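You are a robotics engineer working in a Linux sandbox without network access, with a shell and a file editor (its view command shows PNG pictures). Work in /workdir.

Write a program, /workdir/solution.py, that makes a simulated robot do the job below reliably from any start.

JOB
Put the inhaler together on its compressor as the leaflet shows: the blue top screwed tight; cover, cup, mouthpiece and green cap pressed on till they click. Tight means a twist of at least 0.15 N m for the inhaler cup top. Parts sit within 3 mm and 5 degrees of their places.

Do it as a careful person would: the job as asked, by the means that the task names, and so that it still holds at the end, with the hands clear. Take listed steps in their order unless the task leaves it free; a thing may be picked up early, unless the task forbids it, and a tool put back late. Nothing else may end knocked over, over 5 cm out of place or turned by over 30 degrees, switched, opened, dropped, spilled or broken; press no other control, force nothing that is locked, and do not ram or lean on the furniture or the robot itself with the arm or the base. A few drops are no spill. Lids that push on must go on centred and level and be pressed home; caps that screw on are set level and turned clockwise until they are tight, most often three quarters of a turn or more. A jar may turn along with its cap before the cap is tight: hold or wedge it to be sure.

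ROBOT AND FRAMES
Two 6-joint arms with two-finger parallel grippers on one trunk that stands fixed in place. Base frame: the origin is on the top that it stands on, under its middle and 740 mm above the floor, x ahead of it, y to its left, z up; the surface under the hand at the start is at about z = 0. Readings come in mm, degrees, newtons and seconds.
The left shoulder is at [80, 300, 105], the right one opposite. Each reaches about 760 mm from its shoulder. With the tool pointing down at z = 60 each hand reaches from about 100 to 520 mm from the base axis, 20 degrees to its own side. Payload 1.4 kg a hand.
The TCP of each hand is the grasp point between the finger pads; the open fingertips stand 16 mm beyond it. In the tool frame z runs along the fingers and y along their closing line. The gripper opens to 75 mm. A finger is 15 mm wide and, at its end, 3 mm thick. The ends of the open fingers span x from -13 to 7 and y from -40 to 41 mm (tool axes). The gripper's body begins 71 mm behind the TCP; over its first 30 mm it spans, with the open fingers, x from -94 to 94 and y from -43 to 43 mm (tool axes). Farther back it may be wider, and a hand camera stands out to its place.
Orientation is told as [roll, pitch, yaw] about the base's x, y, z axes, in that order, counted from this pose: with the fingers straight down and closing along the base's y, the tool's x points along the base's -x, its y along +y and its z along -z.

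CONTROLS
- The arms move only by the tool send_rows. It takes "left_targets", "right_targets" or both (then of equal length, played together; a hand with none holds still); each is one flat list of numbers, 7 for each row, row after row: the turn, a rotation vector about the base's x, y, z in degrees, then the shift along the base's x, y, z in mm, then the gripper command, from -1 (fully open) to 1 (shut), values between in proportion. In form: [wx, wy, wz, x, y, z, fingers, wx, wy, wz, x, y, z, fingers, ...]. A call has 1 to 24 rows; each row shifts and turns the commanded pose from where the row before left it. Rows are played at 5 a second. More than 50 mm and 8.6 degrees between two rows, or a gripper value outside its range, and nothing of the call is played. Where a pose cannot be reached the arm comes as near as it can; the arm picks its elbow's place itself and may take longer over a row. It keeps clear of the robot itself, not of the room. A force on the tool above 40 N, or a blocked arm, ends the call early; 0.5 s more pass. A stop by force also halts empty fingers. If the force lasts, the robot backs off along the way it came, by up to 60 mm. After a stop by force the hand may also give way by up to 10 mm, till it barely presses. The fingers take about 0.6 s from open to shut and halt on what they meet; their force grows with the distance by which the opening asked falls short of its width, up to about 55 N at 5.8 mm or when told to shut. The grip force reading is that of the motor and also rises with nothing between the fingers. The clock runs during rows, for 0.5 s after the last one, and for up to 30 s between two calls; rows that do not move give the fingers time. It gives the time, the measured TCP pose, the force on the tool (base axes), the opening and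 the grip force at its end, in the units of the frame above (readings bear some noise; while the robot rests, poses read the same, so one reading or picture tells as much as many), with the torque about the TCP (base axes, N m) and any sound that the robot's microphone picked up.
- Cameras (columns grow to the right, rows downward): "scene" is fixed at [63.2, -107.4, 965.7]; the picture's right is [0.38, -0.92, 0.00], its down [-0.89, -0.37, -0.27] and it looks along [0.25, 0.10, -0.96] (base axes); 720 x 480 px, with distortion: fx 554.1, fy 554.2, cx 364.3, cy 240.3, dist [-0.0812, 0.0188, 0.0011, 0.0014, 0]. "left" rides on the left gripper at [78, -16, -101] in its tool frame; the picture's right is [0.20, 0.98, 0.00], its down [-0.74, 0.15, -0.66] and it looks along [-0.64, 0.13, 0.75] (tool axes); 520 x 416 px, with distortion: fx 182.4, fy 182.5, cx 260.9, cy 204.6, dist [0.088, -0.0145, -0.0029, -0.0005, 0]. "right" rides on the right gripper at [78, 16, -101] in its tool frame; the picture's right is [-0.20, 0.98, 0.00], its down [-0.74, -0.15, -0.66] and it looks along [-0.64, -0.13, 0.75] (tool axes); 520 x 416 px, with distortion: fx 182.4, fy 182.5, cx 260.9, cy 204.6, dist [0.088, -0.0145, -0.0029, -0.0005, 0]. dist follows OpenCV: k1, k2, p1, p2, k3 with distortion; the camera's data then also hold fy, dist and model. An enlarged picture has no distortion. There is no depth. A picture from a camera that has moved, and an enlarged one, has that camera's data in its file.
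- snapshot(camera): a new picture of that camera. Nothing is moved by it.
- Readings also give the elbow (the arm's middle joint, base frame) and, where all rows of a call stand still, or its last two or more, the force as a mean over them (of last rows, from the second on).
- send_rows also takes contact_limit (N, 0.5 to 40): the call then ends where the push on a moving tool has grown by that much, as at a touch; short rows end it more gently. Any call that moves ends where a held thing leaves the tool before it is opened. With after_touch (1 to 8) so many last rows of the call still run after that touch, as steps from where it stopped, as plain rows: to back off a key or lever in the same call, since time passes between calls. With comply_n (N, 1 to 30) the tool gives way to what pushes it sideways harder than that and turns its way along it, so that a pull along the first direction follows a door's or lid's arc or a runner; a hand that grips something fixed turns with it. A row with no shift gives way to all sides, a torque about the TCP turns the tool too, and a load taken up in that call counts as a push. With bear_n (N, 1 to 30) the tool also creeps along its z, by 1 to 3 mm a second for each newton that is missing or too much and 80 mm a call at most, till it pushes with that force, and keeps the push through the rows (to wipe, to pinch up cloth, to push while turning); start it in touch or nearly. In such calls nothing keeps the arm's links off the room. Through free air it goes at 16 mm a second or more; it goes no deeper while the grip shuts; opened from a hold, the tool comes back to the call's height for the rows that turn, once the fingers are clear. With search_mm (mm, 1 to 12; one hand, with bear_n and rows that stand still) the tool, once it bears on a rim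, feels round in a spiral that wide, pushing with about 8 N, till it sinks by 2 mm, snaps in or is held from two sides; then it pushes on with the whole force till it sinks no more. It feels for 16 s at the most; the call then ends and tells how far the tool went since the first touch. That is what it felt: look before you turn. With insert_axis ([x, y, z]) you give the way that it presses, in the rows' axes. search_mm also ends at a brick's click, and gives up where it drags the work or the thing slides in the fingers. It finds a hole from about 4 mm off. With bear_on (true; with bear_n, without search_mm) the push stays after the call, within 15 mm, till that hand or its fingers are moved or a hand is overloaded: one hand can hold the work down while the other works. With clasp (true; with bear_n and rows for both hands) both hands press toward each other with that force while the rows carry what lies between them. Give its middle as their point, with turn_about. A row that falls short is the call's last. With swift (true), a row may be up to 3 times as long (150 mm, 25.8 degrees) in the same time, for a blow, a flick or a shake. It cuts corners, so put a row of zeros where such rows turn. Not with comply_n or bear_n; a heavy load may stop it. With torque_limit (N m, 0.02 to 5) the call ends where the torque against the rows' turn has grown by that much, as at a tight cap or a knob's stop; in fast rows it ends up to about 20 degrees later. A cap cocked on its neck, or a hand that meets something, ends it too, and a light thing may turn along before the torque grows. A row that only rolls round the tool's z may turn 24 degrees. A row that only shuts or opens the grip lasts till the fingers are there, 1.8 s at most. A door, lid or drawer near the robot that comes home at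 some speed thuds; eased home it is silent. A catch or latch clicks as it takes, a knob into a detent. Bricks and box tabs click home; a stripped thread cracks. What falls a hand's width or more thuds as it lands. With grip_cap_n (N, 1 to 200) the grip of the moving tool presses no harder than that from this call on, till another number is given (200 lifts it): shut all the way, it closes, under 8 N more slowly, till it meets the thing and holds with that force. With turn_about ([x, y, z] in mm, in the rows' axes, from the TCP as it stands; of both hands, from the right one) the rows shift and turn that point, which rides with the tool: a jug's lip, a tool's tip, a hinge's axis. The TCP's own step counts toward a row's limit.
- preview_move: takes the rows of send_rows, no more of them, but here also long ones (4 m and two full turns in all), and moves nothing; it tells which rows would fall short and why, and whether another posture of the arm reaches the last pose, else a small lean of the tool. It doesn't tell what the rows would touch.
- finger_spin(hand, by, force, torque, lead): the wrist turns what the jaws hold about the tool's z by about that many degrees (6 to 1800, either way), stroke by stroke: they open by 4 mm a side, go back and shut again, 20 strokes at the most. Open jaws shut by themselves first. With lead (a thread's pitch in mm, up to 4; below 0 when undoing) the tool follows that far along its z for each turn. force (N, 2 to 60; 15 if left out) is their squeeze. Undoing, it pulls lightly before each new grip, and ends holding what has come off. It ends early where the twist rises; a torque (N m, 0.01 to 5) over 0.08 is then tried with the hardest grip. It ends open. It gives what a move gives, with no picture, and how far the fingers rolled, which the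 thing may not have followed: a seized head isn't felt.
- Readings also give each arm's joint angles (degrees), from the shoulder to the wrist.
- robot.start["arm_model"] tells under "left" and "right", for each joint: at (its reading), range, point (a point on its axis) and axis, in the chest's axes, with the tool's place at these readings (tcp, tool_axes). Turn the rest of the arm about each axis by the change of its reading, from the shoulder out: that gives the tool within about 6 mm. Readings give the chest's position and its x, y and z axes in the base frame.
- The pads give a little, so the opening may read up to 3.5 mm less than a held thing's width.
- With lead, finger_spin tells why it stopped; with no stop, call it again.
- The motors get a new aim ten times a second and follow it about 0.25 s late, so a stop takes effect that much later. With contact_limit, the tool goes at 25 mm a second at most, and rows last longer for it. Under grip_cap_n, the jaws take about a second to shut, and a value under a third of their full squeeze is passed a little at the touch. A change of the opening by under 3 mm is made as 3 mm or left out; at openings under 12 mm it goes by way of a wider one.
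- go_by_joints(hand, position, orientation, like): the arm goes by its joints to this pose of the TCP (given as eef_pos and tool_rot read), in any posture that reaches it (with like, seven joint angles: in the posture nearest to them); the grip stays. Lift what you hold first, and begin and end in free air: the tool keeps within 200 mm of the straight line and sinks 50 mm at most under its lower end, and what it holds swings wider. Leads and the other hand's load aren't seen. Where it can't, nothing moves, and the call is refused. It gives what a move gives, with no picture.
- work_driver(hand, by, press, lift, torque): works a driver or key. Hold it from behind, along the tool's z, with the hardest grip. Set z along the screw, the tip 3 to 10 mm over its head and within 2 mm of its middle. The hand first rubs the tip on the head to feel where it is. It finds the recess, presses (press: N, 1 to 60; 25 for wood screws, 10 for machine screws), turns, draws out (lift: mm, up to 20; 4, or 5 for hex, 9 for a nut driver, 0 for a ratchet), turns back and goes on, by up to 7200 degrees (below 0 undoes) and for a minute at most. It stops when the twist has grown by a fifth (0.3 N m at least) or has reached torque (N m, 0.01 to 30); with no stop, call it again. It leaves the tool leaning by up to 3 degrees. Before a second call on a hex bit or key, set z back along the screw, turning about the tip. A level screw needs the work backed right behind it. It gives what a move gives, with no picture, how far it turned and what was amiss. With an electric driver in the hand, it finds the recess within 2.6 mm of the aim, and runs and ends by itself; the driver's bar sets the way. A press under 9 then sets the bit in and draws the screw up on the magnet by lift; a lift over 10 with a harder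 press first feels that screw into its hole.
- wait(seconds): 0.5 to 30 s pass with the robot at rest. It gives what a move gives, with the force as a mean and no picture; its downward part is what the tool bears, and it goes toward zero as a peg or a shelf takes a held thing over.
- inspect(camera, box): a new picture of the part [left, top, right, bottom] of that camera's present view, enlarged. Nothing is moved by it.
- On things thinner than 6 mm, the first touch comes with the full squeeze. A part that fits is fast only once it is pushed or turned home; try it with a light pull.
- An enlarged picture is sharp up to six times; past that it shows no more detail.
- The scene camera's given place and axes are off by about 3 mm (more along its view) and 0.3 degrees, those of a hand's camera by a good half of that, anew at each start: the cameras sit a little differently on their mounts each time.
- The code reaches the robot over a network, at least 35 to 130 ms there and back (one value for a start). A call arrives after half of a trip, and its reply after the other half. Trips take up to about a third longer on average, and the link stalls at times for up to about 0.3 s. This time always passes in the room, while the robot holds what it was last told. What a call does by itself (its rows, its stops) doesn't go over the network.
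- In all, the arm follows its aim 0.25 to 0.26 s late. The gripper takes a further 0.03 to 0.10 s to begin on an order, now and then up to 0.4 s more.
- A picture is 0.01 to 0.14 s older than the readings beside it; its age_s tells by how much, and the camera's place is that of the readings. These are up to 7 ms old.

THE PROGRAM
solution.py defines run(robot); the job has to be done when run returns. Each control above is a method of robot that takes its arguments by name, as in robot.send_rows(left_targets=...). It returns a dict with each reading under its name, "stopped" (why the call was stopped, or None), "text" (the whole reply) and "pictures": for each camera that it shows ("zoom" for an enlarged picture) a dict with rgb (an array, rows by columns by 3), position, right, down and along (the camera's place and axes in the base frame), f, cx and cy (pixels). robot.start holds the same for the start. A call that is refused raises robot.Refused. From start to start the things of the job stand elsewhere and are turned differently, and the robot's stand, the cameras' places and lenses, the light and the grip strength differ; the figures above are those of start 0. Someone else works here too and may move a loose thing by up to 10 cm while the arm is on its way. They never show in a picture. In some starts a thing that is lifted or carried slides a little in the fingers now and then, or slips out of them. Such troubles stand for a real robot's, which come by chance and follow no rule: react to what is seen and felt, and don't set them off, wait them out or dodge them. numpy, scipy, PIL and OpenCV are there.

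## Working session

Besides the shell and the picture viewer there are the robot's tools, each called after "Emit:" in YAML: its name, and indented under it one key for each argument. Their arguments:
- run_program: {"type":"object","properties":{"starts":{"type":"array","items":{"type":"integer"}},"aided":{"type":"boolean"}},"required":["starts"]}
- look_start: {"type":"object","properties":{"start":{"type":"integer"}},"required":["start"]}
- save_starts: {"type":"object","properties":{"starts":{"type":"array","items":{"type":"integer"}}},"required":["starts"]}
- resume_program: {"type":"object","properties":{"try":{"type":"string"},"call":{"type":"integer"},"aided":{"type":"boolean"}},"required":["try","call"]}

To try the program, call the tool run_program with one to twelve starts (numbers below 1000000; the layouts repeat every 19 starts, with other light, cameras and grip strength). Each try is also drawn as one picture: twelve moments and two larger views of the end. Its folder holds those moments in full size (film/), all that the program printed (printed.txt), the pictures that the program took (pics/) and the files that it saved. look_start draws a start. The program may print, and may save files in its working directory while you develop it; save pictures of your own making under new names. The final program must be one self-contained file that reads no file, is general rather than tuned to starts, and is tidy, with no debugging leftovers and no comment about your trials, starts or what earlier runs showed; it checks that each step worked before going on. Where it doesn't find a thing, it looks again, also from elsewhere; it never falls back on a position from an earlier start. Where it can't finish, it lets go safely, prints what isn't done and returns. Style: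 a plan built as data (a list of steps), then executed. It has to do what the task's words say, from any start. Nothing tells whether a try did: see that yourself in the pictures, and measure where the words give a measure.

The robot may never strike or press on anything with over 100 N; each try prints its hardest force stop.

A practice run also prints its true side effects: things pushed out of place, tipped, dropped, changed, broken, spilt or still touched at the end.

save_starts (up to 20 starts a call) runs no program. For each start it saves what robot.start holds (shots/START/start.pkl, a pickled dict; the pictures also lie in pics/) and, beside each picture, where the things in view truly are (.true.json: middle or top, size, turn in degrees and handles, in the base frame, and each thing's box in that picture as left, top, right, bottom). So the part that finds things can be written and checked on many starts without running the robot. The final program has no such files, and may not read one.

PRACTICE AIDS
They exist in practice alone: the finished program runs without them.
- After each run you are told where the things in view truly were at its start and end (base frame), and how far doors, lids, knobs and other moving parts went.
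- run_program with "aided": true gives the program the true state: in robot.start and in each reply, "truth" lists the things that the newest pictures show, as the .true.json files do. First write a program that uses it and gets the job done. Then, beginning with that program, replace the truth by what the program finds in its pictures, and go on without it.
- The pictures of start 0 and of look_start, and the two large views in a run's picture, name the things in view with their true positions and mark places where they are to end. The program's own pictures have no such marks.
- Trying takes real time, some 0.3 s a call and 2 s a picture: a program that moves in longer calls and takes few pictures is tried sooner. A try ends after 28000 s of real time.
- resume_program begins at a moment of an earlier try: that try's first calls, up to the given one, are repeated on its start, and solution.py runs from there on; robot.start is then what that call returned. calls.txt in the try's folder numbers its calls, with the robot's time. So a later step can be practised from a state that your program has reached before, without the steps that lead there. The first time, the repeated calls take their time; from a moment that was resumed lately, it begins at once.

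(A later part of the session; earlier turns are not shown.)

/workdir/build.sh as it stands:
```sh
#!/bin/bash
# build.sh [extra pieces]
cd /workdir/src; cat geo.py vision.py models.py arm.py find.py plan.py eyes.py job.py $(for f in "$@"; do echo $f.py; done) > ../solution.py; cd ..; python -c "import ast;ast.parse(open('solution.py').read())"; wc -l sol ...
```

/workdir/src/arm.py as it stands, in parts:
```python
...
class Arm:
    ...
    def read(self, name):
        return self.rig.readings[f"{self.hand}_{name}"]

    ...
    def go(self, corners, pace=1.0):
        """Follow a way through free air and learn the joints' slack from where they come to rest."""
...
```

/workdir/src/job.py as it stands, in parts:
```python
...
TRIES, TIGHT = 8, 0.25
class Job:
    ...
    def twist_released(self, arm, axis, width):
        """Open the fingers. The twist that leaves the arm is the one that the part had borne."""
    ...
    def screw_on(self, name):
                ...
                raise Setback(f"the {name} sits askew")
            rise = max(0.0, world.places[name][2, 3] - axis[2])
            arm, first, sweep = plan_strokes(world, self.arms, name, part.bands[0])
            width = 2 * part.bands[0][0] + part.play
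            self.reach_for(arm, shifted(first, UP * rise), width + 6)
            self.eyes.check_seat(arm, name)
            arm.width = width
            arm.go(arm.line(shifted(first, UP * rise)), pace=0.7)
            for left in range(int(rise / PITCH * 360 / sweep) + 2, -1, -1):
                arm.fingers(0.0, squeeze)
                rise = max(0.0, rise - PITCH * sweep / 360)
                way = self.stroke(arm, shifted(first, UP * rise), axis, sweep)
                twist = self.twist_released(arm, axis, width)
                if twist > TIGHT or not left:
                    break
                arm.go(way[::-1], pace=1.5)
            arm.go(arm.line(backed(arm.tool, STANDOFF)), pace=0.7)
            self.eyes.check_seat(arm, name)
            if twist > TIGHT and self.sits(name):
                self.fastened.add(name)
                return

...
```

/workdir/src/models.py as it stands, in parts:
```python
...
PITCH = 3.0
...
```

```bash
cd /workdir && cat src/models.py src/debug.py; tail -30 /tmp/fake7/log.txt
```

```text
# ---------------------------------------------------------------- the things of the job (mm)

MAT, WHITE = np.array([-0.23, -0.34, 0.1, 0.12]), np.array([0.0, 0.0, 0.08, 0.11])
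PALE_BLUE = np.array([-0.13, -0.16, 0.07, 0.08])
BOARD_TOP, DECK, SOCKET, SPIGOT = 8.0, 75.6, -45.8, 39.9
BOARD_HALF, MAT_HALF = np.array([265.0, 135.0]), np.array([260.0, 130.0])
PITCH = 3.0
PEG = np.array([161.0, 65.0, 0.0])


def corners(*spans):
    return np.array(list(itertools.product(*spans)), float)


def board_shape():
    (x, y), z = MAT_HALF, BOARD_TOP
    lines = [line for s in (1, -1) for line in (((12 - x, s * y, z), (x - 12, s * y, z), (0, s, 0), BRIGHTER_OUT),
                                                ((s * x, 12 - y, z), (s * x, y - 12, z), (s, 0, 0), BRIGHTER_OUT))]
    return Group([Hull(corners(*np.outer(BOARD_HALF, (-1, 1)), (0, z - 0.3))), Print(UP, lines, spacing=2.0)])


def compressor_shape():
    body = Block((-84.8, -54.8, 10.8), (84.8, 54.8, DECK), 9.0)
    spigot = Lathe([(0, -1, -1), (3.8, -1, -1), (3.8, 0), (3.8, 11.4, 0), (2.0, 13.3, 0), (0, 13.3)])
    socket = Lathe([(0, -1, -1), (15, -1, -1), (15, 0), (15, 8.5), (14, 9.8), (11, 9.8), (10, 8.5), (10, 0), (0, 0)])
    disc = Print(UP, circles=[(np.array([SPIGOT, 0, DECK]), 21.9, CREASE)])
    return Group([body, disc, (spigot, pose(p=(SPIGOT, 0, DECK))), (socket, pose(p=(SOCKET, 0, DECK)))])


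def mouthpiece_shape(colour):
    body = Lathe([(0, 16), (11.4, 16, -1), (11.4, 0), (14.45, 0), (14.45, 38), (11, 38), (11, 45.7), (8.3, 45.7),
                  (8.3, 20, -1), (0, 20)])
    spout = Lathe([(0, 9, -1), (9.05, 9, -1), (9.05, 13, 0), (9, 24.8, 0), (7.05, 40.6, 0), (7.05, 48.5), (7.9, 48.5),
                   (7.9, 51.5), (5.9, 51.5), (5.9, 30, -1), (0, 30)])
    placing = pose(axes(spin(1, -18.0)[:, 0], (0, 1, 0)) @ np.diag([1.3, 1, 1]), (0, 0, 22.5))
    return Group([body, (spout, placing)], colour)


def hand_shape(width):
    """The fingers and the gripper's body, in the tool's frame."""
    sections = ((-5, 6, 16, 2.5), (-19, 7, 0, 5), (-36, 7, -20, 10), (-72, 7, -48, 30), (-95, 7, -56, 30))
    fingers = [Hull([(x, s * (width / 2 + t), z) for back, front, z, thick in pair for x in (back, front)
                     for t in (0, thick)]) for s in (1, -1) for pair in (sections[:3], sections[2:])]
    return Group(fingers + [Hull(corners((-95, 11), (-70, 70), (-54, -90))), Hull(corners((-75, -12), (-32, 32), (-90, -190)))])


def hand_balls(hand):
    """Spheres that fill the shut fingers, the gripper's body and its camera: middle, radius, finger (1, -1 or 0)."""
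    rows = ((14.5, 1.5, (5.5, 0.5, -4.5)), (9, 2, (5, -3, -10)), (2, 2.8, (4.5, -5, -14.5)), (-7, 3.7, (3.5, -9, -21)),
            (-18, 5.5, (1.5, -14, -29)), (-31, 9, (-1, -21, -40)), (-46, 14, (-5, -32, -58)), (-58, 12, (-84,)))
    balls = [(x, s * r, z, r, s) for z, r, xs in rows for x in xs for s in (1, -1)]
    balls += [(x, y, -74, 19, 0) for x in (-5, -42, -79) for y in (-33, 0, 33)]
    balls += [(-44, 0, z, 33, 0) for z in (-105, -135, -165)]
    balls += [(x, -SIDE[hand] * x / 5, -112, 11, 0) for x in (5, 25, 45, 65)] + [(88, -SIDE[hand] * 17, -105, 20, 0)]
    return np.array(balls, float)


HAND_BALLS = {hand: hand_balls(hand) for hand in SIDE}
FINGERTIPS = 30  # so many of the spheres come first
LINK_BALLS = np.array([np.r_[np.eye(6)[k] * (1 - s) + np.eye(6)[k + 1] * s, radius]
                       for k, radius, count in ((1, 46, 6), (2, 46, 6), (3, 40, 2)) for s in np.arange(count) / count])


def hand_middles(hand, T, width):
    """Where the hand's spheres lie, for one or many tool poses and openings."""
    balls = HAND_BALLS[hand]
    local = balls[:, :3] + np.multiply.outer(np.divide(width, 2), np.outer(balls[:, 4], (0, 1, 0)))
    return local @ np.swapaxes(T[..., :3, :3], -1, -2) + T[..., None, :3, 3]


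class Part:
    """A loose part: its shape, where the fingers can hold it and how it sits on the compressor.

    bands: (radius, from, to) of its straight walls; seat: its pose on the compressor; sink: how far it goes down
    after it meets what takes it; squeeze: the grip (N); rests: (turn, height, likelihood) of its ways to lie.
    """

    def __init__(self, shape, bands, seat, sink, squeeze, rests, clicks=False, play=14.0, length=0.0, stroke=0, rise=1.0):
        self.shape, self.bands, self.seat, self.sink, self.squeeze = shape, bands, seat, sink, squeeze
        self.round, self.clicks, self.play = isinstance(shape, Lathe), clicks, play
        self.length, self.stroke, self.rise = length, stroke, rise
        self.flips = [np.eye(4)] + [pose(spin(1, 180), UP * length)] * (self.round and length > 0)
        self.points = np.unique(np.vstack(shape.pieces).round(1), axis=0)
        self.rests = [(R, -(self.points @ R[2]).min(), likely) for R, likely in rests]


def on_deck(x, height, yaw=0.0):
    return pose(spin(2, yaw), (x, 0, DECK + height))


def rests_of(steady, *others):
    return [(spin(1, tilt), 1.0 if tilt in steady else 0.0) for tilt in (*steady, *others)]


PARTS = {
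    "filter": Part(Lathe([(0, 0), (8.2, 0), (9.3, 1.3), (9.3, 20.7), (8.2, 22), (0, 22)], np.array([0.08, 0.53, 0.1, 0.17])),
                   [(9.3, 1.5, 20.5)], on_deck(SOCKET, 0), 10.0, 8.0, rests_of((0, 90)), length=22.0),
    "cover": Part(Lathe([(0, 23), (15.5, 23, -1), (15.5, 0), (18.5, 0), (18.5, 22.7), (16.5, 25.9), (0, 25.9)],
                        np.array([-0.035, -0.055, 0.07, 0.1])),
                  [(18.5, 0, 22.5)], on_deck(SOCKET, 0), 10.0, 25.0, rests_of((0,), 90, 180), clicks=True),
    "cup": Part(Lathe([(0, 0), (16.7, 0), (18.9, 2), (18.9, 38), (17.2, 38, 0), (17.2, 47, 0), (16.5, 48), (15.5, 48),
                       (15.5, 20, -1), (0, 20)], np.array([-0.07, -0.08, 0.11, 0.17]), clear=True),
                [(18.9, 2, 38)], on_deck(SPIGOT, 0), 13.0, 25.0, rests_of((0, 90), 180), clicks=True, play=22.0),
    "cone": Part(Lathe([(0, 0), (12.7, 0), (12.7, 1, 0), (7.6, 8.2), (7.45, 21, 0), (6, 28.3, 0), (6, 44.7), (5.1, 46), (0, 46)],
                       np.array([0.58, 0.87, 0.25, 0.3])),
                 [(6.0, 29, 44.5)], on_deck(SPIGOT, 16.4), 32.0, 12.0, rests_of((0,), 98.5)),
    "top": Part(Lathe([(0, 12), (18.5, 12, -1), (18.5, 0), (21.8, 0), (21.8, 14), (14.4, 22), (14.4, 26), (11.35, 26), (11.35, 40.4),
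                       (10.3, 42.1), (8.8, 42.1), (8.8, 20, -1), (0, 20)], np.array([-0.62, -0.64, 0.27, 0.24])),
                [(21.8, 0, 14), (11.35, 26, 40.4)], on_deck(SPIGOT, 39.4), 9.5, 25.0, rests_of((0,), 90, 110.5, 180), stroke=75, rise=9.0),
    "mouthpiece": Part(mouthpiece_shape(np.array([0.01, 0.02, 0.08, 0.12])),
                       [(14.45, 0, 38), (11.0, 38, 45.7)], on_deck(SPIGOT, 65.4, -90), 16.0, 25.0,
                       [(spin(1, 90) @ spin(2, s * 85.3), 1.0) for s in (1, -1)] + rests_of((), 0, 41), clicks=True, play=10.0, length=45.7),
    "cap": Part(Lathe([(0, 10), (11.3, 10, -1), (11.3, 0), (14.4, 0), (14.4, 10.8), (13.1, 13.2), (0, 13.2)],
                      np.array([-0.7, 0.07, 0.3, 0.22])),
                [(14.4, 0, 10.8)], on_deck(SPIGOT, 103.4), 8.0, 25.0, rests_of((0,), 90, 180), clicks=True),
}
SHAPES = {
    "board": board_shape(),
    "peg": Lathe([(0, 8, -1), (10, 8, -1), (10, 21, -1), (0, 21)]),
    "plates": Group([Hull(corners((20, 100), (200 * s, 400 * s), (0, 10))) for s in (1, -1)]),
    "compressor": compressor_shape(),
    "leaflet": Hull([(x, y, z) for x in (-230, 230) for y, z in ((-2, 0), (120, 268), (195, 0), (195, 268))]),
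    **{name: part.shape for name, part in PARTS.items()},
}


class World:
    """Where the things are believed to be. Parts that are fitted follow the compressor."""

    def __init__(self):
        self.places, self.fitted, self.handled, self.doubted = {"plates": np.eye(4)}, [], set(), set()

    def put(self, name, T):
        if name in PARTS:
            points = apply(T, PARTS[name].points)
            T = shifted(T, UP * max(0.0, np.max(BOARD_TOP * (self.inside_board(points) > 3) - points[:, 2]) - 0.7))
        self.places[name] = T
        self.doubted.discard(name)
        if name == "board":
            self.places["peg"] = T @ pose(p=PEG)
        if name == "compressor":
            self.places.update({part: self.seat(part) for part in self.fitted})

    def seat(self, name):
        return self.places["compressor"] @ PARTS[name].seat

    def on_seat(self, name):
        """Whether a part was last seen on its seat, however high and however turned."""
        if name not in self.places or "compressor" not in self.places:
            return False
        x, y, z = apply(inv(self.seat(name)), self.places[name][:3, 3])
        return math.hypot(x, y) < 6 and -6 < z < PARTS[name].sink + 4

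    def things(self, skip=()):
        return [(SHAPES[name], T) for name, T in self.places.items() if name not in skip]

    def inside_board(self, point):
        """How far a point lies within the board's outline."""
        return (BOARD_HALF - np.abs(apply(inv(self.places["board"]), point)[..., :2])).min(-1)

    def off_board(self, point):
        """The way from a point out over the board's nearest edge."""
        local = apply(inv(self.places["board"]), point)[:2]
        k = np.argmin(BOARD_HALF - np.abs(local))
        return self.places["board"][:3, k] * np.sign(local[k])

    def level(self, point):
        """The height of what lies under a point."""
        return DECK if point[2] > DECK else BOARD_TOP * np.clip(0.75 + self.inside_board(point) / 20.0, 0, 1)

    def room(self, points, skip=()):
        """Distance from each point to the table and the things on it."""
        room = points[..., 2].copy()
        for shape, T in self.things(skip):
            near = np.sum((points - apply(T, shape.centre)) ** 2, -1) < (shape.radius + 65.0) ** 2
            room[near] = np.minimum(room[near], shape.depth(apply(inv(T), points[near])))
        return room


# ================================================================ development only
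import pickle, time, traceback
np.set_printoptions(precision=1, suppress=True, linewidth=200)
LOG = open('log.txt', 'w'); T0 = time.time(); STATE = dict(n=0, tag='', truth={}, fits=[], rig=None)
KEY={'compressor':'compr','filter':'felt','cover':'cover','cup':'medic','cone':'cone','top':'cup top','mouthpiece':'mouth','cap':'valve','board':'board','leaflet':'leaflet'}
def log(*a):
    print(f"[{STATE['rig'].readings['t'] if STATE['rig'] else 0:6.1f}]", *a, file=LOG, flush=True)
def true_of(name):
    for k, o in STATE['truth'].items():
        if KEY[name] in k: return f"{name} true {o['centre']} yaw {o['yaw']} tilt {o['tilt']} z {o['foot_top_z']}"
_call = Rig.call
def call(self, control, **kw):
    STATE['rig'] = self
    r = _call(self, control, **kw)
    STATE['text'] = r['text'] if control == 'send_rows' else STATE.get('text')
    for o in r.get('truth') or (): STATE['truth'][o['name']] = o
    if r.get('heard') or r.get('stopped'):
        log('   >>', control, r.get('stopped'), r.get('heard'))
    return r
Rig.call = call
def overlay(view, things, name, text=''):
    sc = 1.0 if view.f[0] > 400 else 1.5
    im = cv2.resize(view.rgb[..., ::-1], None, fx=sc, fy=sc, interpolation=cv2.INTER_CUBIC).copy()
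    for shape, T in things:
        e = visible_edges(view, shape, T, [(s, P) for s, P in things if s is not shape])
        for p, k in zip((view.project(e[:, :3]) + 0.5) * sc - 0.5, e[:, 9]):
            cv2.circle(im, tuple(np.round(p * 16).astype(int)), 14, [(0,0,255),(0,255,0),(255,0,255),(0,255,255)][int(k)], -1, cv2.LINE_AA, 4)
    if view.eye[2] < 400: im = im[::-1, ::-1].copy()
    STATE['n'] += 1
    for col, th in (((0,0,0),3), ((255,255,255),1)): cv2.putText(im, f"{STATE['n']} {name} {text}", (3, 18), 0, .6, col, th, cv2.LINE_AA)
    cv2.imwrite(f"ov{STATE['n']:03d}.jpg", im)
    return f"ov{STATE['n']:03d}"
def hook(owner, name, after):
    f = owner[name] if isinstance(owner, dict) else getattr(owner, name)
    def g(*a, **k):
        t = time.time(); r = f(*a, **k); after(r, time.time() - t, *a, **k); return r
    if isinstance(owner, dict): owner[name] = g
    else: setattr(owner, name, g)
_view = Eyes.view
def view_(self, *a, **k):
    STATE['view'] = v = _view(self, *a, **k); return v
Eyes.view = view_
def tilt(T): return angle(T[:3, 2], UP)
def a_rec(r, dt, view, world, name, spot, *a, **k):
    if r.T is None: return log(' recognise', name, 'nothing')
    log(' recognise', name, f'{r.score:.2f}', apply(r.T, PARTS[name].shape.centre), f'tilt {tilt(r.T):.0f} dir {bearing(r.T[:3,2]):.0f} {dt:.1f}s', overlay(view, [(SHAPES[name], r.T)], name, f'{r.score:.2f}'), true_of(name) or '')
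hook(globals(), 'recognise', a_rec)
_fit = fit
def fit(items, *a, **k):
    r = _fit(items, *a, **k); STATE['prev'] = STATE.get('fit', (r,))[0]; STATE['fit'] = (r, items); return r
def fit_pics(tag):
    r, items = STATE['fit']; views = []
    for it in items:
        if not any(it[0] is v for v in views): views.append(it[0])
    return ' '.join(overlay(v, [(s, r.move @ T) for w, s, T, _ in items if w is v], tag, f'{r.support:.2f}') for v in views)
def a_cor(ok, dt, self, arm, items, others, pivot, noise, enough=0, sign=-1):
    res = STATE['fit'][0]; tag = 'above' if sign > 0 else 'wide' if noise[0] > 1 else 'close'
    log(' ', tag, arm.hand[0], 'ok' if ok else 'FAIL', f'sup {res.support:.2f} n {res.count:.0f}', apply(res.move, pivot) - pivot, turn_of(res.move[:3, :3]), 'err', arm.error, fit_pics(tag))
hook(Eyes, 'correct', a_cor)
def a_grip(r, dt, self, arm, view=None):
    res, items = STATE['fit']; T = items[0][2]; R = arm.tool[:3, :3]; sups = f"{STATE['prev'].support:.2f}/"
    res = res._replace(move=arm.tool @ arm.held.grip @ inv(T)); STATE['fit'] = res, items
    log('  grip', arm.held.name, f'sup {sups}{res.support:.2f} n {res.count:.0f}', (apply(res.move, T[:3, 3]) - T[:3, 3]) @ R, turn_of(res.move[:3, :3]) @ R, 'op', arm.read('opening'), arm.read('finger_force'), fit_pics('grip') if view is None or res.support < .4 else '')
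hook(Eyes, 'check_grip', a_grip)
def a_plan(m, dt, world, arms, name, **k):
    G = HOLDS(name).tools[m.hold[0], 0]
    log('plan', name, m.arm.hand, 'final' if m.final else f'via {m.goal[:3,3]} tilt {tilt(m.goal):.0f}', f'w {m.width} alpha {math.degrees(math.atan2(G[0,2], -G[2,2])):.0f} h {G[2,3]:.0f} q', m.arm.joints_at(m.pick).round().astype(int), m.arm.joints_at(m.goal @ inv(m.start) @ m.pick).round().astype(int), f'{dt:.1f}s')
hook(globals(), 'plan_move', a_plan)
hook(globals(), 'route', lambda r, dt, *a, **k: log(' route', len(r), f'{dt:.1f}s') if dt > 2 else None)
def true_centre(name):
    return next((o for k, o in STATE['truth'].items() if KEY[name] in k), None)
def snapshot_of(eyes, arm, tag):
    return dict(tag=tag, hand=arm.hand, name=arm.held.name, grip=arm.held.grip, tool=arm.tool, mount=eyes.mounts[arm.hand], opening=arm.read('opening'), cast=eyes.casts[arm.hand], pics=list(STATE['pics'][-(2 if tag == 'seat' else 1):]), places=dict(eyes.world.places), fitted=list(eyes.world.fitted), part=true_centre(arm.held.name), comp=true_centre('compressor'))
STATE['pics'] = []; DUMP = []
_picture = Rig.picture
def picture(self, camera, box=None):
    p = _picture(self, camera, box)
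    if camera != 'scene': STATE['pics'] = STATE['pics'][-1:] + [p]
    return p
Rig.picture = picture
def a_seat(_, dt, self, arm, name):
    h = arm.tool @ arm.held.grip; seat = self.world.seat(name); err = ''
    o, c = true_centre(name), true_centre('compressor')
    if o and c:
        pts = PARTS[name].points; mid = (pts.min(0) + pts.max(0)) / 2
        true_seat = apply(pose(spin(2, c['yaw']), (*c['centre'][:2], 0)), PARTS[name].seat[:3, 3])
        e = apply(h, mid) - seat[:3, 3] - (np.array(o['centre']) - true_seat)
        ahead = unit((seat[:3, 3] - apply(arm.tool, self.mounts[arm.hand][:3, 3])) * (1, 1, 0))
        err = f"ERR {e @ ahead:.1f} {e @ np.cross(UP, ahead):.1f} {e[2]:.1f} truetilt {o['tilt']}"
    log('seat', name, 'miss', h[:3, 3] - seat[:3, 3], f'tilt {angle(h[:3,2], seat[:3,2]):.1f}', f'yaw {wrap(bearing(h[:3,0]) - bearing(seat[:3,0])):.1f}' if name == 'mouthpiece' else '', err)
    STATE['last_seat'] = snapshot_of(self, arm, 'seat')
def dump(x):
    if STATE['truth']:
        with open('dump.pkl', 'ab') as f: pickle.dump(x, f)
hook(Job, 'line_up', lambda *a: dump(STATE['last_seat']))
hook(Job, 'take', lambda m, dt, self, name: dump(snapshot_of(self.eyes, m.arm, 'take')))
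def a_trim(_, dt, self, point, goal, within):
    if not self.held: log('  atpick', self.tool[:3, 3] - goal, 'F', np.array(self.read('contact_force')))
hook(Arm, 'trim', a_trim)
_ch = Arm.check_hold
def ch(self):
    held = self.held
    try: _ch(self)
    except Setback:
        v = STATE['job'].eyes.view(self.hand, around(self.tool[:3, 3], 35))
        log('  lost', held.name, 'op', self.read('opening'), 'want', held.width, overlay(v, [(SHAPES[held.name], self.tool @ held.grip)], 'lost'), true_of(held.name)); raise
Arm.check_hold = ch
hook(Eyes, 'sight_seat', a_seat)
def a_onseat(r, dt, self, view, name):
    seat = self.world.seat(name)
    if r.T is None: return log('onseat', name, 'none', overlay(view, [(SHAPES[name], seat)], 'onseat'), true_of(name) or '')
    log('onseat', name, f'{r.score:.2f}', r.T[:3, 3] - seat[:3, 3], f'tilt {tilt(r.T):.1f} yaw {wrap(bearing(r.T[:3,0]) - bearing(seat[:3,0])):.1f}', overlay(view, [(SHAPES[name], r.T)], 'onseat', f'{r.score:.2f}'), true_of(name) or '')
hook(Eyes, 'find_on_seat', a_onseat)
hook(Eyes, 'find_compressor', lambda r, dt, self, *a: log('compressor', *((self.world.places['compressor'][:3, 3], round(bearing(self.world.places['compressor'][:3, 0]), 1), overlay(STATE['view'], [(SHAPES['compressor'], self.world.places['compressor'])], 'comp')) if 'compressor' in self.world.places else ('none',)), true_of('compressor') or ''))
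_si = Setback.__init__
def si(self, msg): _si(self, msg); log('SETBACK', msg.split('; the comm')[0], *([STATE['text'][:900].replace(chr(10), ' | ')] if 'short' in msg else []))
Setback.__init__ = si
hook(Job, 'stroke', lambda r, dt, self, arm, first, axis, sweep, **k: log('stroke', f'{7.5 * (len(r) - 1)}/{sweep}', 'off', arm.tool[:3, 3] - arm.tool_at(r[-1])[:3, 3], 'F', np.array(arm.read('contact_force')), 'Mz', arm.read('ft_torque')[2], 'op', arm.read('opening'), arm.read('finger_force')))
hook(Job, 'twist_released', lambda r, dt, self, arm, *a: log(f'  twist {r:.2f}', 'Mz after', arm.read('ft_torque')[2], 'op', arm.read('opening')))
_play = Arm.play
def play(self, aims, *a, **k):
    _play(self, aims, *a, **k)
    import sys
    if sys._getframe(1).f_code.co_name == 'press_on' or sys._getframe(2).f_code.co_name == 'lower':
        h = self.tool @ self.held.grip
        log('  push', sys._getframe(1).f_locals.get('force', '-'), h[:3, 3] - STATE['job'].world.seat(self.held.name)[:3, 3], 'F', np.array(self.read('contact_force')), 'op', self.read('opening'))
Arm.play = play
hook(Job, '__init__', lambda r, dt, self, robot: STATE.update(job=self))
_co = Job.carry_out
def co(self, name, action):
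    if name == 'filter': pickle.dump(self.world.places, open('world.pkl', 'wb'))
    _co(self, name, action); log('DONE', name, f'real {time.time() - T0:.0f}')
Job.carry_out = co
_run = run
_print = print
def print(*a, **k):
    if 'file' in k: _print(*a, **k)
    elif 'trying again' in str(a[0]): log(*a)
    else: log(*a); _print(*a)
def run(robot):
    try: _run(robot)
    except Exception: log(traceback.format_exc()); _print('CRASH', traceback.format_exc()[-150:])
[ 492.1] onseat top 0.60 [0. 0. 0.] tilt 0.0 yaw 0.0  
[ 505.0]    >> send_rows torque None
[ 505.0] SETBACK the right arm stopped: torque
[ 507.7] stroke 135.0/135.0 off [-1.1 -1.4 -0.1] F [0.2 0.3 1. ] Mz 0.5 op 42.4 0.0
[ 509.9]   twist 0.50 Mz after 0 op 57.6
[ 509.9] SETBACK out of the right arm's reach
[ 509.9] top: out of the right arm's reach; trying again
[ 514.2]    >> send_rows force None
[ 514.2] SETBACK the right arm stopped: force
[ 523.0]   wide r ok sup 0.60 n 100 [0. 0. 0.] [0. 0. 0.] err [0. 0. 0. 0. 0. 0. 0. 0. 0.] 
[ 523.0]   close r ok sup 0.60 n 100 [0. 0. 0.] [0. 0. 0.] err [0. 0. 0. 0. 0. 0. 0. 0. 0.]  
[ 523.0] onseat top 0.60 [0. 0. 0.] tilt 0.0 yaw 0.0  
[ 535.9]    >> send_rows torque None
[ 535.9] SETBACK the right arm stopped: torque
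[ 538.6] stroke 135.0/135.0 off [-1.1 -1.4 -0.1] F [0.2 0.3 1. ] Mz 0.5 op 42.4 0.0
[ 540.8]   twist 0.50 Mz after 0 op 57.6
[ 540.8] SETBACK out of the right arm's reach
[ 540.8] top: out of the right arm's reach; trying again
[ 553.9]   wide r ok sup 0.60 n 100 [0. 0. 0.] [0. 0. 0.] err [0. 0. 0. 0. 0. 0. 0. 0. 0.] 
[ 553.9]   close r ok sup 0.60 n 100 [0. 0. 0.] [0. 0. 0.] err [0. 0. 0. 0. 0. 0. 0. 0. 0.]  
[ 553.9] onseat top 0.60 [0. 0. 0.] tilt 0.0 yaw 0.0  
[ 566.8]    >> send_rows torque None
[ 566.8] SETBACK the right arm stopped: torque
[ 569.5] stroke 135.0/135.0 off [-1.7 -2.1 -0.2] F [0.2 0.3 1. ] Mz 0.5 op 42.4 0.0
[ 571.7]   twist 0.50 Mz after 0 op 57.6
[ 571.7] SETBACK out of the right arm's reach
[ 571.7] top: out of the right arm's reach; trying again
[ 576.0] SETBACK the top could not be fitted
[ 576.0] Stopped: the top could not be fitted.
[ 584.6] Not fitted: top, mouthpiece, cap
```

```bash
cd /workdir && cat src/geo.py; grep -n "top" /tmp/fake7/log.txt | head -30
```

```text
import contextlib
import functools
import itertools
import math
from collections import namedtuple

import cv2
import numpy as np
from scipy.sparse.csgraph import dijkstra
from scipy.spatial import ConvexHull
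from scipy.spatial.transform import Rotation

UP = np.array([0.0, 0.0, 1.0])
TOOL_DOWN = np.diag([-1.0, 1.0, -1.0])
SIDE = {"left": 1.0, "right": -1.0}
OTHER = {"left": "right", "right": "left"}


# ---------------------------------------------------------------- geometry

def unit(v):
    v = np.asarray(v, float)
    return v / max(np.linalg.norm(v), 1e-12)


def turn(rotvec_deg):
    return cv2.Rodrigues(np.radians(np.asarray(rotvec_deg, float)))[0]


def turn_of(R):
    return np.degrees(Rotation.from_matrix(R).as_rotvec())


def angle(a, b):
    return math.degrees(math.atan2(np.linalg.norm(np.cross(a, b)), np.dot(a, b)))


def swing(a, b):
    """The least rotation that takes direction a to direction b."""
    return turn(unit(np.cross(a, b)) * angle(a, b))


def heading(deg):
    return np.array([math.cos(math.radians(deg)), math.sin(math.radians(deg)), 0.0])


def bearing(v):
    return math.degrees(math.atan2(v[1], v[0]))


def wrap(deg):
    return (deg + 180.0) % 360.0 - 180.0


def spin(axis, deg):
    """Rotations about the x, y or z axis (0, 1, 2) by one angle or an array of them."""
    a = np.radians(deg)
    i, j = (axis + 1) % 3, (axis + 2) % 3
    R = np.zeros(np.shape(a) + (3, 3))
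    R[..., axis, axis] = 1.0
    R[..., i, i] = R[..., j, j] = np.cos(a)
    R[..., j, i], R[..., i, j] = np.sin(a), -np.sin(a)
    return R


def pose(R=np.eye(3), p=(0, 0, 0)):
    T = np.zeros(np.broadcast_shapes(np.shape(R)[:-2], np.shape(p)[:-1]) + (4, 4))
    T[..., :3, :3], T[..., :3, 3], T[..., 3, 3] = R, p, 1.0
    return T


def inv(T):
    return pose(T[:3, :3].T, -T[:3, :3].T @ T[:3, 3])


def apply(T, points):
    return np.asarray(points, float) @ T[:3, :3].T + T[:3, 3]


def shifted(T, by):
    return pose(T[..., :3, :3], T[..., :3, 3] + by)


def turned(T, rotvec_deg, about):
    R = turn(rotvec_deg)
    return pose(R @ T[:3, :3], about + R @ (T[:3, 3] - about))


def backed(T, by):
    """The tool drawn back along its fingers."""
    return shifted(T, -by * T[..., :3, 2])


def gap(A, B):
    """Distance (mm) and angle (degrees) between two poses."""
    return np.linalg.norm(A[:3, 3] - B[:3, 3]), np.linalg.norm(turn_of(A[:3, :3] @ B[:3, :3].T))


def blend(A, B, s):
    return pose(turn(turn_of(B[:3, :3] @ A[:3, :3].T) * s) @ A[:3, :3], A[:3, 3] + (B[:3, 3] - A[:3, 3]) * s)


def axes(z, x_hint):
    z = unit(z)
    x = unit(np.asarray(x_hint, float) - np.dot(x_hint, z) * z)
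    return np.column_stack([x, np.cross(z, x), z])


def tool_axes(yaw, lean=0.0):
    """Fingers down with the camera behind them, seen along yaw; then leaning forward by lean."""
    return spin(2, yaw) @ spin(1, np.negative(lean)) @ TOOL_DOWN


def off_segment(points, a, b):
    """Distance of points from the straight piece between a and b."""
    d, span = points - a, b - a
    s = np.clip(np.sum(d * span, -1) / np.sum(span * span, -1), 0, 1)
    return np.linalg.norm(d - s[..., None] * span, axis=-1)


# ---------------------------------------------------------------- arm kinematics

FOOT = {hand: np.array([60.0, 300.0 * s, 105.0]) for hand, s in SIDE.items()}
UPPER_ARM, FOREARM, WRIST_LINK = 264.0, math.hypot(245.0, 60.0), 74.0
FOREARM_RISE = math.degrees(math.atan2(60.0, 245.0))
WRIST_IN_TOOL = np.array([-44.0, 0.0, -166.2])
JOINT_LOW = np.array([-148.0, -88.0, 25.0, -88.0, 15.0, -118.0])
JOINT_HIGH = np.array([148.0, 118.0, 175.0, 88.0, 165.0, 118.0])
STIFFNESS = np.radians([80.0, 80.0, 80.0, 10.0, 10.0, 10.0])  # N m per degree


def chain(hand, q):
    """Tool pose, joint points and joint axes for six joint angles, or for an array of such."""
    s = SIDE[hand]
    q = np.moveaxis(np.asarray(q, float), -1, 0)
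    plane = spin(2, -s * q[0])
    shoulder = FOOT[hand] + 20.0 * plane[..., 0]
    elbow = shoulder + UPPER_ARM * (plane @ spin(1, q[1]))[..., 2]
    knuckle = elbow + FOREARM * (plane @ spin(1, q[1] + q[2] - FOREARM_RISE))[..., 2]
    link = plane @ spin(1, q[1] + q[2] + q[3] - 180.0)
    wrist = knuckle - WRIST_LINK * link[..., 2]
    R = link @ spin(0, s * (q[4] - 90.0)) @ spin(2, s * q[5]) @ TOOL_DOWN
    across = plane[..., 1]
    points = np.stack([shoulder - 20.0 * plane[..., 0], shoulder, elbow, knuckle, wrist, wrist], -2)
    joint_axes = np.stack([-s * plane[..., 2], across, across, across, s * link[..., 0], -s * R[..., 2]], -2)
    return pose(R, wrist - R @ WRIST_IN_TOOL), points, joint_axes


def joints_for(hand, T):
    """Joint angles for tool poses, with the elbow up. A pose that is too far gives a stretched arm."""
    s = SIDE[hand]
    R = T[..., :3, :3]
    w = T[..., :3, 3] + R @ WRIST_IN_TOOL - FOOT[hand]
    yaw = np.arctan2(w[..., 1], w[..., 0])
    R = spin(2, -np.degrees(yaw)) @ R
    lean = np.arctan2(R[..., 0, 2], -R[..., 2, 2])
    side = np.arcsin(np.clip(R[..., 1, 2], -1, 1))
    r = np.hypot(w[..., 0], w[..., 1]) - 20.0 - WRIST_LINK * np.sin(lean)
    h = w[..., 2] + WRIST_LINK * np.cos(lean)
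    d = np.clip(np.hypot(r, h), 20.0, UPPER_ARM + FOREARM - 1e-6)
    q2 = np.arctan2(r, h) - np.arccos((UPPER_ARM ** 2 + d * d - FOREARM ** 2) / (2 * UPPER_ARM * d))
    q3 = math.radians(FOREARM_RISE) + np.arccos((d * d - UPPER_ARM ** 2 - FOREARM ** 2) / (2 * UPPER_ARM * FOREARM))
    ahead = np.cos(lean)[..., None] * R[..., 0, :] + np.sin(lean)[..., None] * R[..., 2, :]
    q6 = np.arctan2(-ahead[..., 1], -ahead[..., 0])
    return np.degrees(np.stack([-s * yaw, q2, q3, math.pi - lean - q2 - q3, math.pi / 2 + s * side, s * q6], -1))


def joint_room(q):
    """Degrees left to the nearest joint limit; below zero where q is out of reach."""
    return np.minimum(q - JOINT_LOW, JOINT_HIGH - q).min(-1)


def joint_rates(hand, q, point=None):
    """For each joint: how a point on the tool shifts (mm) and the tool turns (degrees) per degree."""
    T, points, joint_axes = chain(hand, q)
    point = T[..., :3, 3] if point is None else point
    return np.concatenate([np.radians(np.cross(joint_axes, point[..., None, :] - points)), joint_axes], -1)


def lead_for(hand, q, force, point=None):
    """By how much the soft joints must be aimed past q to push with a force (N) at a point of the tool."""
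    return np.degrees(joint_rates(hand, q, point)[..., :3]) @ force / 1000.0 / STIFFNESS
106:[ 188.4] plan top left final w 22.7 alpha 50 h 43 q [ 62  58  45  31 114  22] [ 48   3 106  24 107  15] 2.7s
109:[ 202.0]   grip top sup 0.60/0.60 n 100 [ 0. -0. -0.] [-0.  0. -0.] op 21.5 0.0 
111:[ 208.0]   grip top sup 0.10/0.10 n 100 [-0. -0.  0.] [0. 0. 0.] op 21.5 0.0 
113:[ 208.0] seat top miss [ 0.   0.  21.5] tilt 0.0  
115:[ 209.5]   grip top sup 0.60/0.60 n 100 [-0.  0.  0.] [-0. -0.  0.] op 21.5 0.0 
117:[ 209.5] seat top miss [ 0.   0.  15.5] tilt 0.0  
122:[ 221.0] onseat top 0.60 [0. 0. 0.] tilt 0.0 yaw 0.0  
125:[ 228.6] onseat top 0.60 [0. 0. 0.] tilt 0.0 yaw 0.0  
134:[ 283.2] onseat top 0.60 [0. 0. 0.] tilt 0.0 yaw 0.0  
137:[ 291.4] onseat top 0.60 [0. 0. 0.] tilt 0.0 yaw 0.0  
143:[ 338.8] SETBACK the left arm stopped: torque
149:[ 346.0] top: the compressor isn't where it was; trying again
153:[ 368.5] onseat top 0.60 [0. 0. 0.] tilt 0.0 yaw 0.0  
155:[ 381.4] SETBACK the right arm stopped: torque
159:[ 386.3] top: out of the right arm's reach; trying again
162:[ 399.4] onseat top 0.60 [0. 0. 0.] tilt 0.0 yaw 0.0  
164:[ 412.3] SETBACK the right arm stopped: torque
168:[ 417.2] top: out of the right arm's reach; trying again
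171:[ 430.3] onseat top 0.60 [0. 0. 0.] tilt 0.0 yaw 0.0  
173:[ 443.2] SETBACK the right arm stopped: torque
177:[ 448.1] top: out of the right arm's reach; trying again
180:[ 461.2] onseat top 0.60 [0. 0. 0.] tilt 0.0 yaw 0.0  
182:[ 474.1] SETBACK the right arm stopped: torque
186:[ 479.0] top: out of the right arm's reach; trying again
189:[ 492.1] onseat top 0.60 [0. 0. 0.] tilt 0.0 yaw 0.0  
191:[ 505.0] SETBACK the right arm stopped: torque
195:[ 509.9] top: out of the right arm's reach; trying again
197:[ 514.2] SETBACK the right arm stopped: force
200:[ 523.0] onseat top 0.60 [0. 0. 0.] tilt 0.0 yaw 0.0  
202:[ 535.9] SETBACK the right arm stopped: torque
```

```bash
cd /workdir && python - <<'E'
import re
p='src/job.py'; s=open(p).read()
s=s.replace("""                twist = self.twist_released(arm, axis, width)
                if twist > TIGHT or not left:
                    break
                arm.go(way[::-1], pace=1.5)
""","""                twist = self.twist_released(arm, axis, width)
                arm.go(way[::-1], pace=1.5)
                if twist > TIGHT:
                    break
""").replace("for left in range(int(rise / PITCH * 360 / sweep) + 2, -1, -1):","for _ in range(int(rise / PITCH * 360 / sweep) + 3):")
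open(p,'w').write(s)
E
./build.sh debug && timeout 500 python tools/fake.py 7 0.04 2 2>&1 | tail -5
```

```text
2098 solution.py
The inhaler is put together.
layout 7: 650 s, 282 calls, real 55 s
```

Emit:
run_program:
  starts: [21,23,38,22,24,26,27,28]
  aided: true

```text
start 21: the program ran to its end; ended at 801 s after 528 calls; force stops 0; side effects: none; picture: runs/018_start21/film.png
truly, at the start (base frame, mm): inhaler compressor middle [408.0, 136.0, 49.0], turned 92.0 degrees; felt air filter middle [265.0, 87.0, 19.0], turned 27.0 degrees; mist jet cone middle [429.0, 14.0, 31.0], turned 126.0 degrees; air filter cover middle [447.0, 333.0, 21.0], turned -165.0 degrees; inhaler medicine cup middle [228.0, -117.0, 27.0], turned -14.0 degrees; inhaler cup top middle [429.0, -139.0, 29.0], turned 35.0 degrees; inhaler mouthpiece middle [324.0, 42.0, 20.0], turned -75.0 degrees; air valve cap middle [205.0, 408.0, 7.0], turned -35.0 degrees; blue work board middle [335.0, 93.0, 11.0], turned -88.0 degrees; inhaler leaflet middle [595.0, 97.0, 133.0], turned -90.0 degrees
truly, at the end (base frame, mm): inhaler compressor middle [408.0, 135.0, 49.0], turned 92.0 degrees; mist jet cone middle [406.0, 176.0, 115.0], turned 40.0 degrees; air filter cover middle [410.0, 89.0, 89.0], turned 108.0 degrees; inhaler medicine cup middle [407.0, 175.0, 100.0], turned -160.0 degrees; inhaler cup top middle [407.0, 175.0, 136.0], turned 81.0 degrees; inhaler mouthpiece middle [425.0, 176.0, 164.0], turned 92.0 degrees; air valve cap middle [407.0, 175.0, 185.0], turned -63.0 degrees
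truly, parts that move: left sliding door slides from 0 (shut) to 519 (open) mm: 519 at the start, 519 to 519 on the way, 519 at the end
The inhaler is put together.

start 23: the program ran to its end; ended at 787 s after 490 calls; force stops 0; side effects: none; picture: runs/018_start23/film.png
truly, at the start (base frame, mm): inhaler compressor middle [339.0, 60.0, 49.0], turned -90.0 degrees; felt air filter middle [305.0, 176.0, 19.0], turned 175.0 degrees; mist jet cone middle [435.0, 170.0, 31.0], turned 171.0 degrees; air filter cover middle [228.0, 193.0, 21.0], turned 66.0 degrees; inhaler medicine cup middle [188.0, 146.0, 22.0], turned 112.0 degrees; inhaler cup top middle [375.0, -203.0, 29.0], turned 58.0 degrees; inhaler mouthpiece middle [454.0, 17.0, 20.0], turned 167.0 degrees; air valve cap middle [206.0, 334.0, 11.0], turned -179.0 degrees; blue work board middle [339.0, 60.0, 11.0], turned -90.0 degrees; inhaler leaflet middle [614.0, 53.0, 133.0], turned -91.0 degrees
truly, at the end (base frame, mm): inhaler compressor middle [339.0, 60.0, 49.0], turned -90.0 degrees; mist jet cone middle [339.0, 20.0, 115.0], turned -108.0 degrees; air filter cover middle [339.0, 106.0, 89.0], turned -159.0 degrees; inhaler medicine cup middle [339.0, 20.0, 100.0], turned -110.0 degrees; inhaler cup top middle [339.0, 20.0, 136.0], turned 86.0 degrees; inhaler mouthpiece middle [320.0, 20.0, 164.0], turned -90.0 degrees; air valve cap middle [339.0, 20.0, 185.0], turned 48.0 degrees
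truly, parts that move: left sliding door slides from 0 (shut) to 519 (open) mm: 519 at the start, 519 to 519 on the way, 519 at the end
The inhaler is put together.

start 38: the program ran to its end; ended at 1218 s after 886 calls; force stops 0; side effects: none; picture: runs/018_start38/film.png
truly, at the start (base frame, mm): inhaler compressor middle [418.0, -25.0, 49.0], turned 89.0 degrees; felt air filter middle [185.0, 12.0, 9.0], turned -91.0 degrees; mist jet cone middle [352.0, 183.0, 31.0], turned -60.0 degrees; air filter cover middle [290.0, 127.0, 21.0], turned 45.0 degrees; inhaler medicine cup middle [286.0, -98.0, 27.0], turned -12.0 degrees; inhaler cup top middle [369.0, -220.0, 29.0], turned -138.0 degrees; inhaler mouthpiece middle [371.0, -152.0, 31.0], turned -94.0 degrees; air valve cap middle [265.0, 263.0, 15.0], turned 148.0 degrees; blue work board middle [335.0, 11.0, 11.0], turned -94.0 degrees; inhaler leaflet middle [614.0, -44.0, 133.0], turned -88.0 degrees
truly, at the end (base frame, mm): inhaler compressor middle [413.0, -16.0, 49.0], turned 92.0 degrees; mist jet cone middle [411.0, 24.0, 115.0], turned -14.0 degrees; air filter cover middle [415.0, -61.0, 89.0], turned -29.0 degrees; inhaler medicine cup middle [412.0, 24.0, 100.0], turned -177.0 degrees; inhaler cup top middle [412.0, 24.0, 136.0], turned -71.0 degrees; inhaler mouthpiece middle [430.0, 25.0, 164.0], turned 92.0 degrees; air valve cap middle [412.0, 25.0, 185.0], turned 165.0 degrees
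truly, parts that move: left sliding door slides from 0 (shut) to 519 (open) mm: 519 at the start, 519 to 519 on the way, 519 at the end
The inhaler is put together.

start 22: the program ran to its end; ended at 1425 s after 960 calls; force stops 0; side effects: none; picture: runs/018_start22/film.png
truly, at the start (base frame, mm): inhaler compressor middle [339.0, -90.0, 49.0], turned -90.0 degrees; felt air filter middle [226.0, 105.0, 19.0], turned -16.0 degrees; mist jet cone middle [437.0, -48.0, 31.0], turned 152.0 degrees; air filter cover middle [225.0, -162.0, 21.0], turned -70.0 degrees; inhaler medicine cup middle [216.0, -48.0, 27.0], turned -64.0 degrees; inhaler cup top middle [437.0, -353.0, 29.0], turned 173.0 degrees; inhaler mouthpiece middle [442.0, -280.0, 20.0], turned 113.0 degrees; air valve cap middle [116.0, 164.0, 7.0], turned 158.0 degrees; blue work board middle [339.0, -90.0, 11.0], turned -90.0 degrees; inhaler leaflet middle [602.0, -31.0, 133.0], turned -88.0 degrees
truly, at the end (base frame, mm): inhaler compressor middle [399.0, -6.0, 49.0], turned 5.0 degrees; felt air filter middle [331.0, 79.0, 17.0], turned -132.0 degrees; air filter cover middle [353.0, -9.0, 89.0], turned 41.0 degrees; inhaler medicine cup middle [439.0, -2.0, 100.0], turned -69.0 degrees; inhaler cup top middle [439.0, -2.0, 136.0], turned -36.0 degrees; inhaler mouthpiece middle [434.0, -21.0, 168.0], turned -5.0 degrees; air valve cap middle [116.0, 164.0, 7.0], turned 158.0 degrees; blue work board middle [338.0, -91.0, 11.0], turned -90.0 degrees
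truly, parts that move: left sliding door slides from 0 (shut) to 519 (open) mm: 519 at the start, 519 to 519 on the way, 519 at the end
Stopped: the mouthpiece could not be fitted.
Not fitted: mouthpiece, cap

start 24: the program ran to its end; ended at 1014 s after 691 calls; force stops 0; side effects: none; picture: runs/018_start24/film.png
truly, at the start (base frame, mm): inhaler compressor middle [369.0, 54.0, 49.0], turned -97.0 degrees; felt air filter middle [216.0, 23.0, 19.0], turned 167.0 degrees; mist jet cone middle [410.0, 205.0, 31.0], turned 147.0 degrees; air filter cover middle [336.0, 278.0, 19.0], turned -21.0 degrees; inhaler medicine cup middle [120.0, -135.0, 19.0], turned 8.0 degrees; inhaler cup top middle [365.0, -229.0, 29.0], turned -87.0 degrees; inhaler mouthpiece middle [454.0, -82.0, 20.0], turned -69.0 degrees; air valve cap middle [276.0, 342.0, 7.0], turned 61.0 degrees; blue work board middle [337.0, 5.0, 11.0], turned -87.0 degrees; inhaler leaflet middle [608.0, -37.0, 133.0], turned -91.0 degrees
truly, at the end (base frame, mm): inhaler compressor middle [369.0, 55.0, 49.0], turned -97.0 degrees; mist jet cone middle [364.0, 15.0, 115.0], turned 140.0 degrees; air filter cover middle [374.0, 100.0, 89.0], turned 166.0 degrees; inhaler medicine cup middle [364.0, 15.0, 100.0], turned -2.0 degrees; inhaler cup top middle [364.0, 15.0, 136.0], turned -71.0 degrees; inhaler mouthpiece middle [346.0, 17.0, 164.0], turned -98.0 degrees; air valve cap middle [364.0, 15.0, 185.0], turned -15.0 degrees
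truly, parts that move: left sliding door slides from 0 (shut) to 519 (open) mm: 519 at the start, 519 to 519 on the way, 519 at the end
The inhaler is put together.

start 26: the program ran to its end; ended at 1800 s after 1067 calls; force stops 0; side effects: none; picture: runs/018_start26/film.png
truly, at the start (base frame, mm): inhaler compressor middle [380.0, 41.0, 49.0], turned -86.0 degrees; felt air filter middle [126.0, 238.0, 9.0], turned -92.0 degrees; mist jet cone middle [306.0, 225.0, 31.0], turned 118.0 degrees; air filter cover middle [148.0, 170.0, 20.0], turned 169.0 degrees; inhaler medicine cup middle [196.0, -18.0, 27.0], turned 59.0 degrees; inhaler cup top middle [408.0, -240.0, 29.0], turned -66.0 degrees; inhaler mouthpiece middle [316.0, -135.0, 20.0], turned 53.0 degrees; air valve cap middle [157.0, 352.0, 7.0], turned 135.0 degrees; inhaler leaflet middle [561.0, 40.0, 133.0], turned -90.0 degrees; blue work board middle [289.0, 10.0, 11.0], turned -90.0 degrees
truly, at the end (base frame, mm): inhaler compressor middle [381.0, 41.0, 49.0], turned -86.0 degrees; mist jet cone middle [384.0, 2.0, 115.0], turned 137.0 degrees; air filter cover middle [377.0, 87.0, 89.0], turned 20.0 degrees; inhaler medicine cup middle [383.0, 1.0, 100.0], turned 155.0 degrees; inhaler cup top middle [383.0, 1.0, 136.0], turned -62.0 degrees; inhaler mouthpiece middle [365.0, 0.0, 164.0], turned -86.0 degrees; air valve cap middle [383.0, 1.0, 185.0], turned 168.0 degrees
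truly, parts that move: left sliding door slides from 0 (shut) to 519 (open) mm: 519 at the start, 519 to 519 on the way, 519 at the end
The inhaler is put together.

start 27: the program ran to its end; ended at 806 s after 494 calls; force stops 0; side effects: none; picture: runs/018_start27/film.png
truly, at the start (base frame, mm): inhaler compressor middle [396.0, 27.0, 49.0], turned -92.0 degrees; felt air filter middle [251.0, -98.0, 19.0], turned 95.0 degrees; mist jet cone middle [444.0, 187.0, 31.0], turned 91.0 degrees; air filter cover middle [212.0, 109.0, 21.0], turned 120.0 degrees; inhaler medicine cup middle [272.0, 14.0, 27.0], turned 176.0 degrees; inhaler cup top middle [440.0, -244.0, 29.0], turned -68.0 degrees; inhaler mouthpiece middle [315.0, -118.0, 20.0], turned -175.0 degrees; air valve cap middle [203.0, 220.0, 15.0], turned -114.0 degrees; blue work board middle [331.0, -7.0, 11.0], turned -86.0 degrees; inhaler leaflet middle [605.0, 30.0, 133.0], turned -91.0 degrees
truly, at the end (base frame, mm): inhaler compressor middle [396.0, 27.0, 49.0], turned -92.0 degrees; mist jet cone middle [394.0, -12.0, 115.0], turned 104.0 degrees; air filter cover middle [398.0, 73.0, 89.0], turned 88.0 degrees; inhaler medicine cup middle [394.0, -13.0, 100.0], turned -157.0 degrees; inhaler cup top middle [394.0, -13.0, 136.0], turned -57.0 degrees; inhaler mouthpiece middle [376.0, -12.0, 164.0], turned -92.0 degrees; air valve cap middle [394.0, -13.0, 185.0], turned -159.0 degrees
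truly, parts that move: left sliding door slides from 0 (shut) to 519 (open) mm: 519 at the start, 519 to 519 on the way, 519 at the end
The inhaler is put together.

start 28: the program ran to its end; ended at 1190 s after 968 calls; force stops 0; side effects: none; picture: runs/018_start28/film.png
truly, at the start (base frame, mm): inhaler compressor middle [392.0, 101.0, 49.0], turned 104.0 degrees; felt air filter middle [248.0, 14.0, 19.0], turned -174.0 degrees; mist jet cone middle [392.0, 243.0, 31.0], turned -22.0 degrees; air filter cover middle [220.0, 273.0, 21.0], turned 173.0 degrees; inhaler medicine cup middle [216.0, 79.0, 27.0], turned -87.0 degrees; inhaler cup top middle [363.0, -171.0, 26.0], turned 144.0 degrees; inhaler mouthpiece middle [393.0, -82.0, 20.0], turned -20.0 degrees; air valve cap middle [206.0, 372.0, 12.0], turned 65.0 degrees; blue work board middle [339.0, 110.0, 11.0], turned -90.0 degrees; inhaler leaflet middle [604.0, 57.0, 133.0], turned -87.0 degrees
truly, at the end (base frame, mm): inhaler compressor middle [392.0, 101.0, 49.0], turned 103.0 degrees; mist jet cone middle [383.0, 140.0, 115.0], turned -20.0 degrees; air filter cover middle [403.0, 56.0, 89.0], turned 36.0 degrees; inhaler medicine cup middle [383.0, 140.0, 100.0], turned 115.0 degrees; inhaler cup top middle [383.0, 140.0, 136.0], turned -136.0 degrees; inhaler mouthpiece middle [401.0, 144.0, 164.0], turned 103.0 degrees; air valve cap middle [383.0, 139.0, 186.0], turned -16.0 degrees
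truly, parts that move: left sliding door slides from 0 (shut) to 519 (open) mm: 519 at the start, 519 to 519 on the way, 519 at the end
The inhaler is put together.
```

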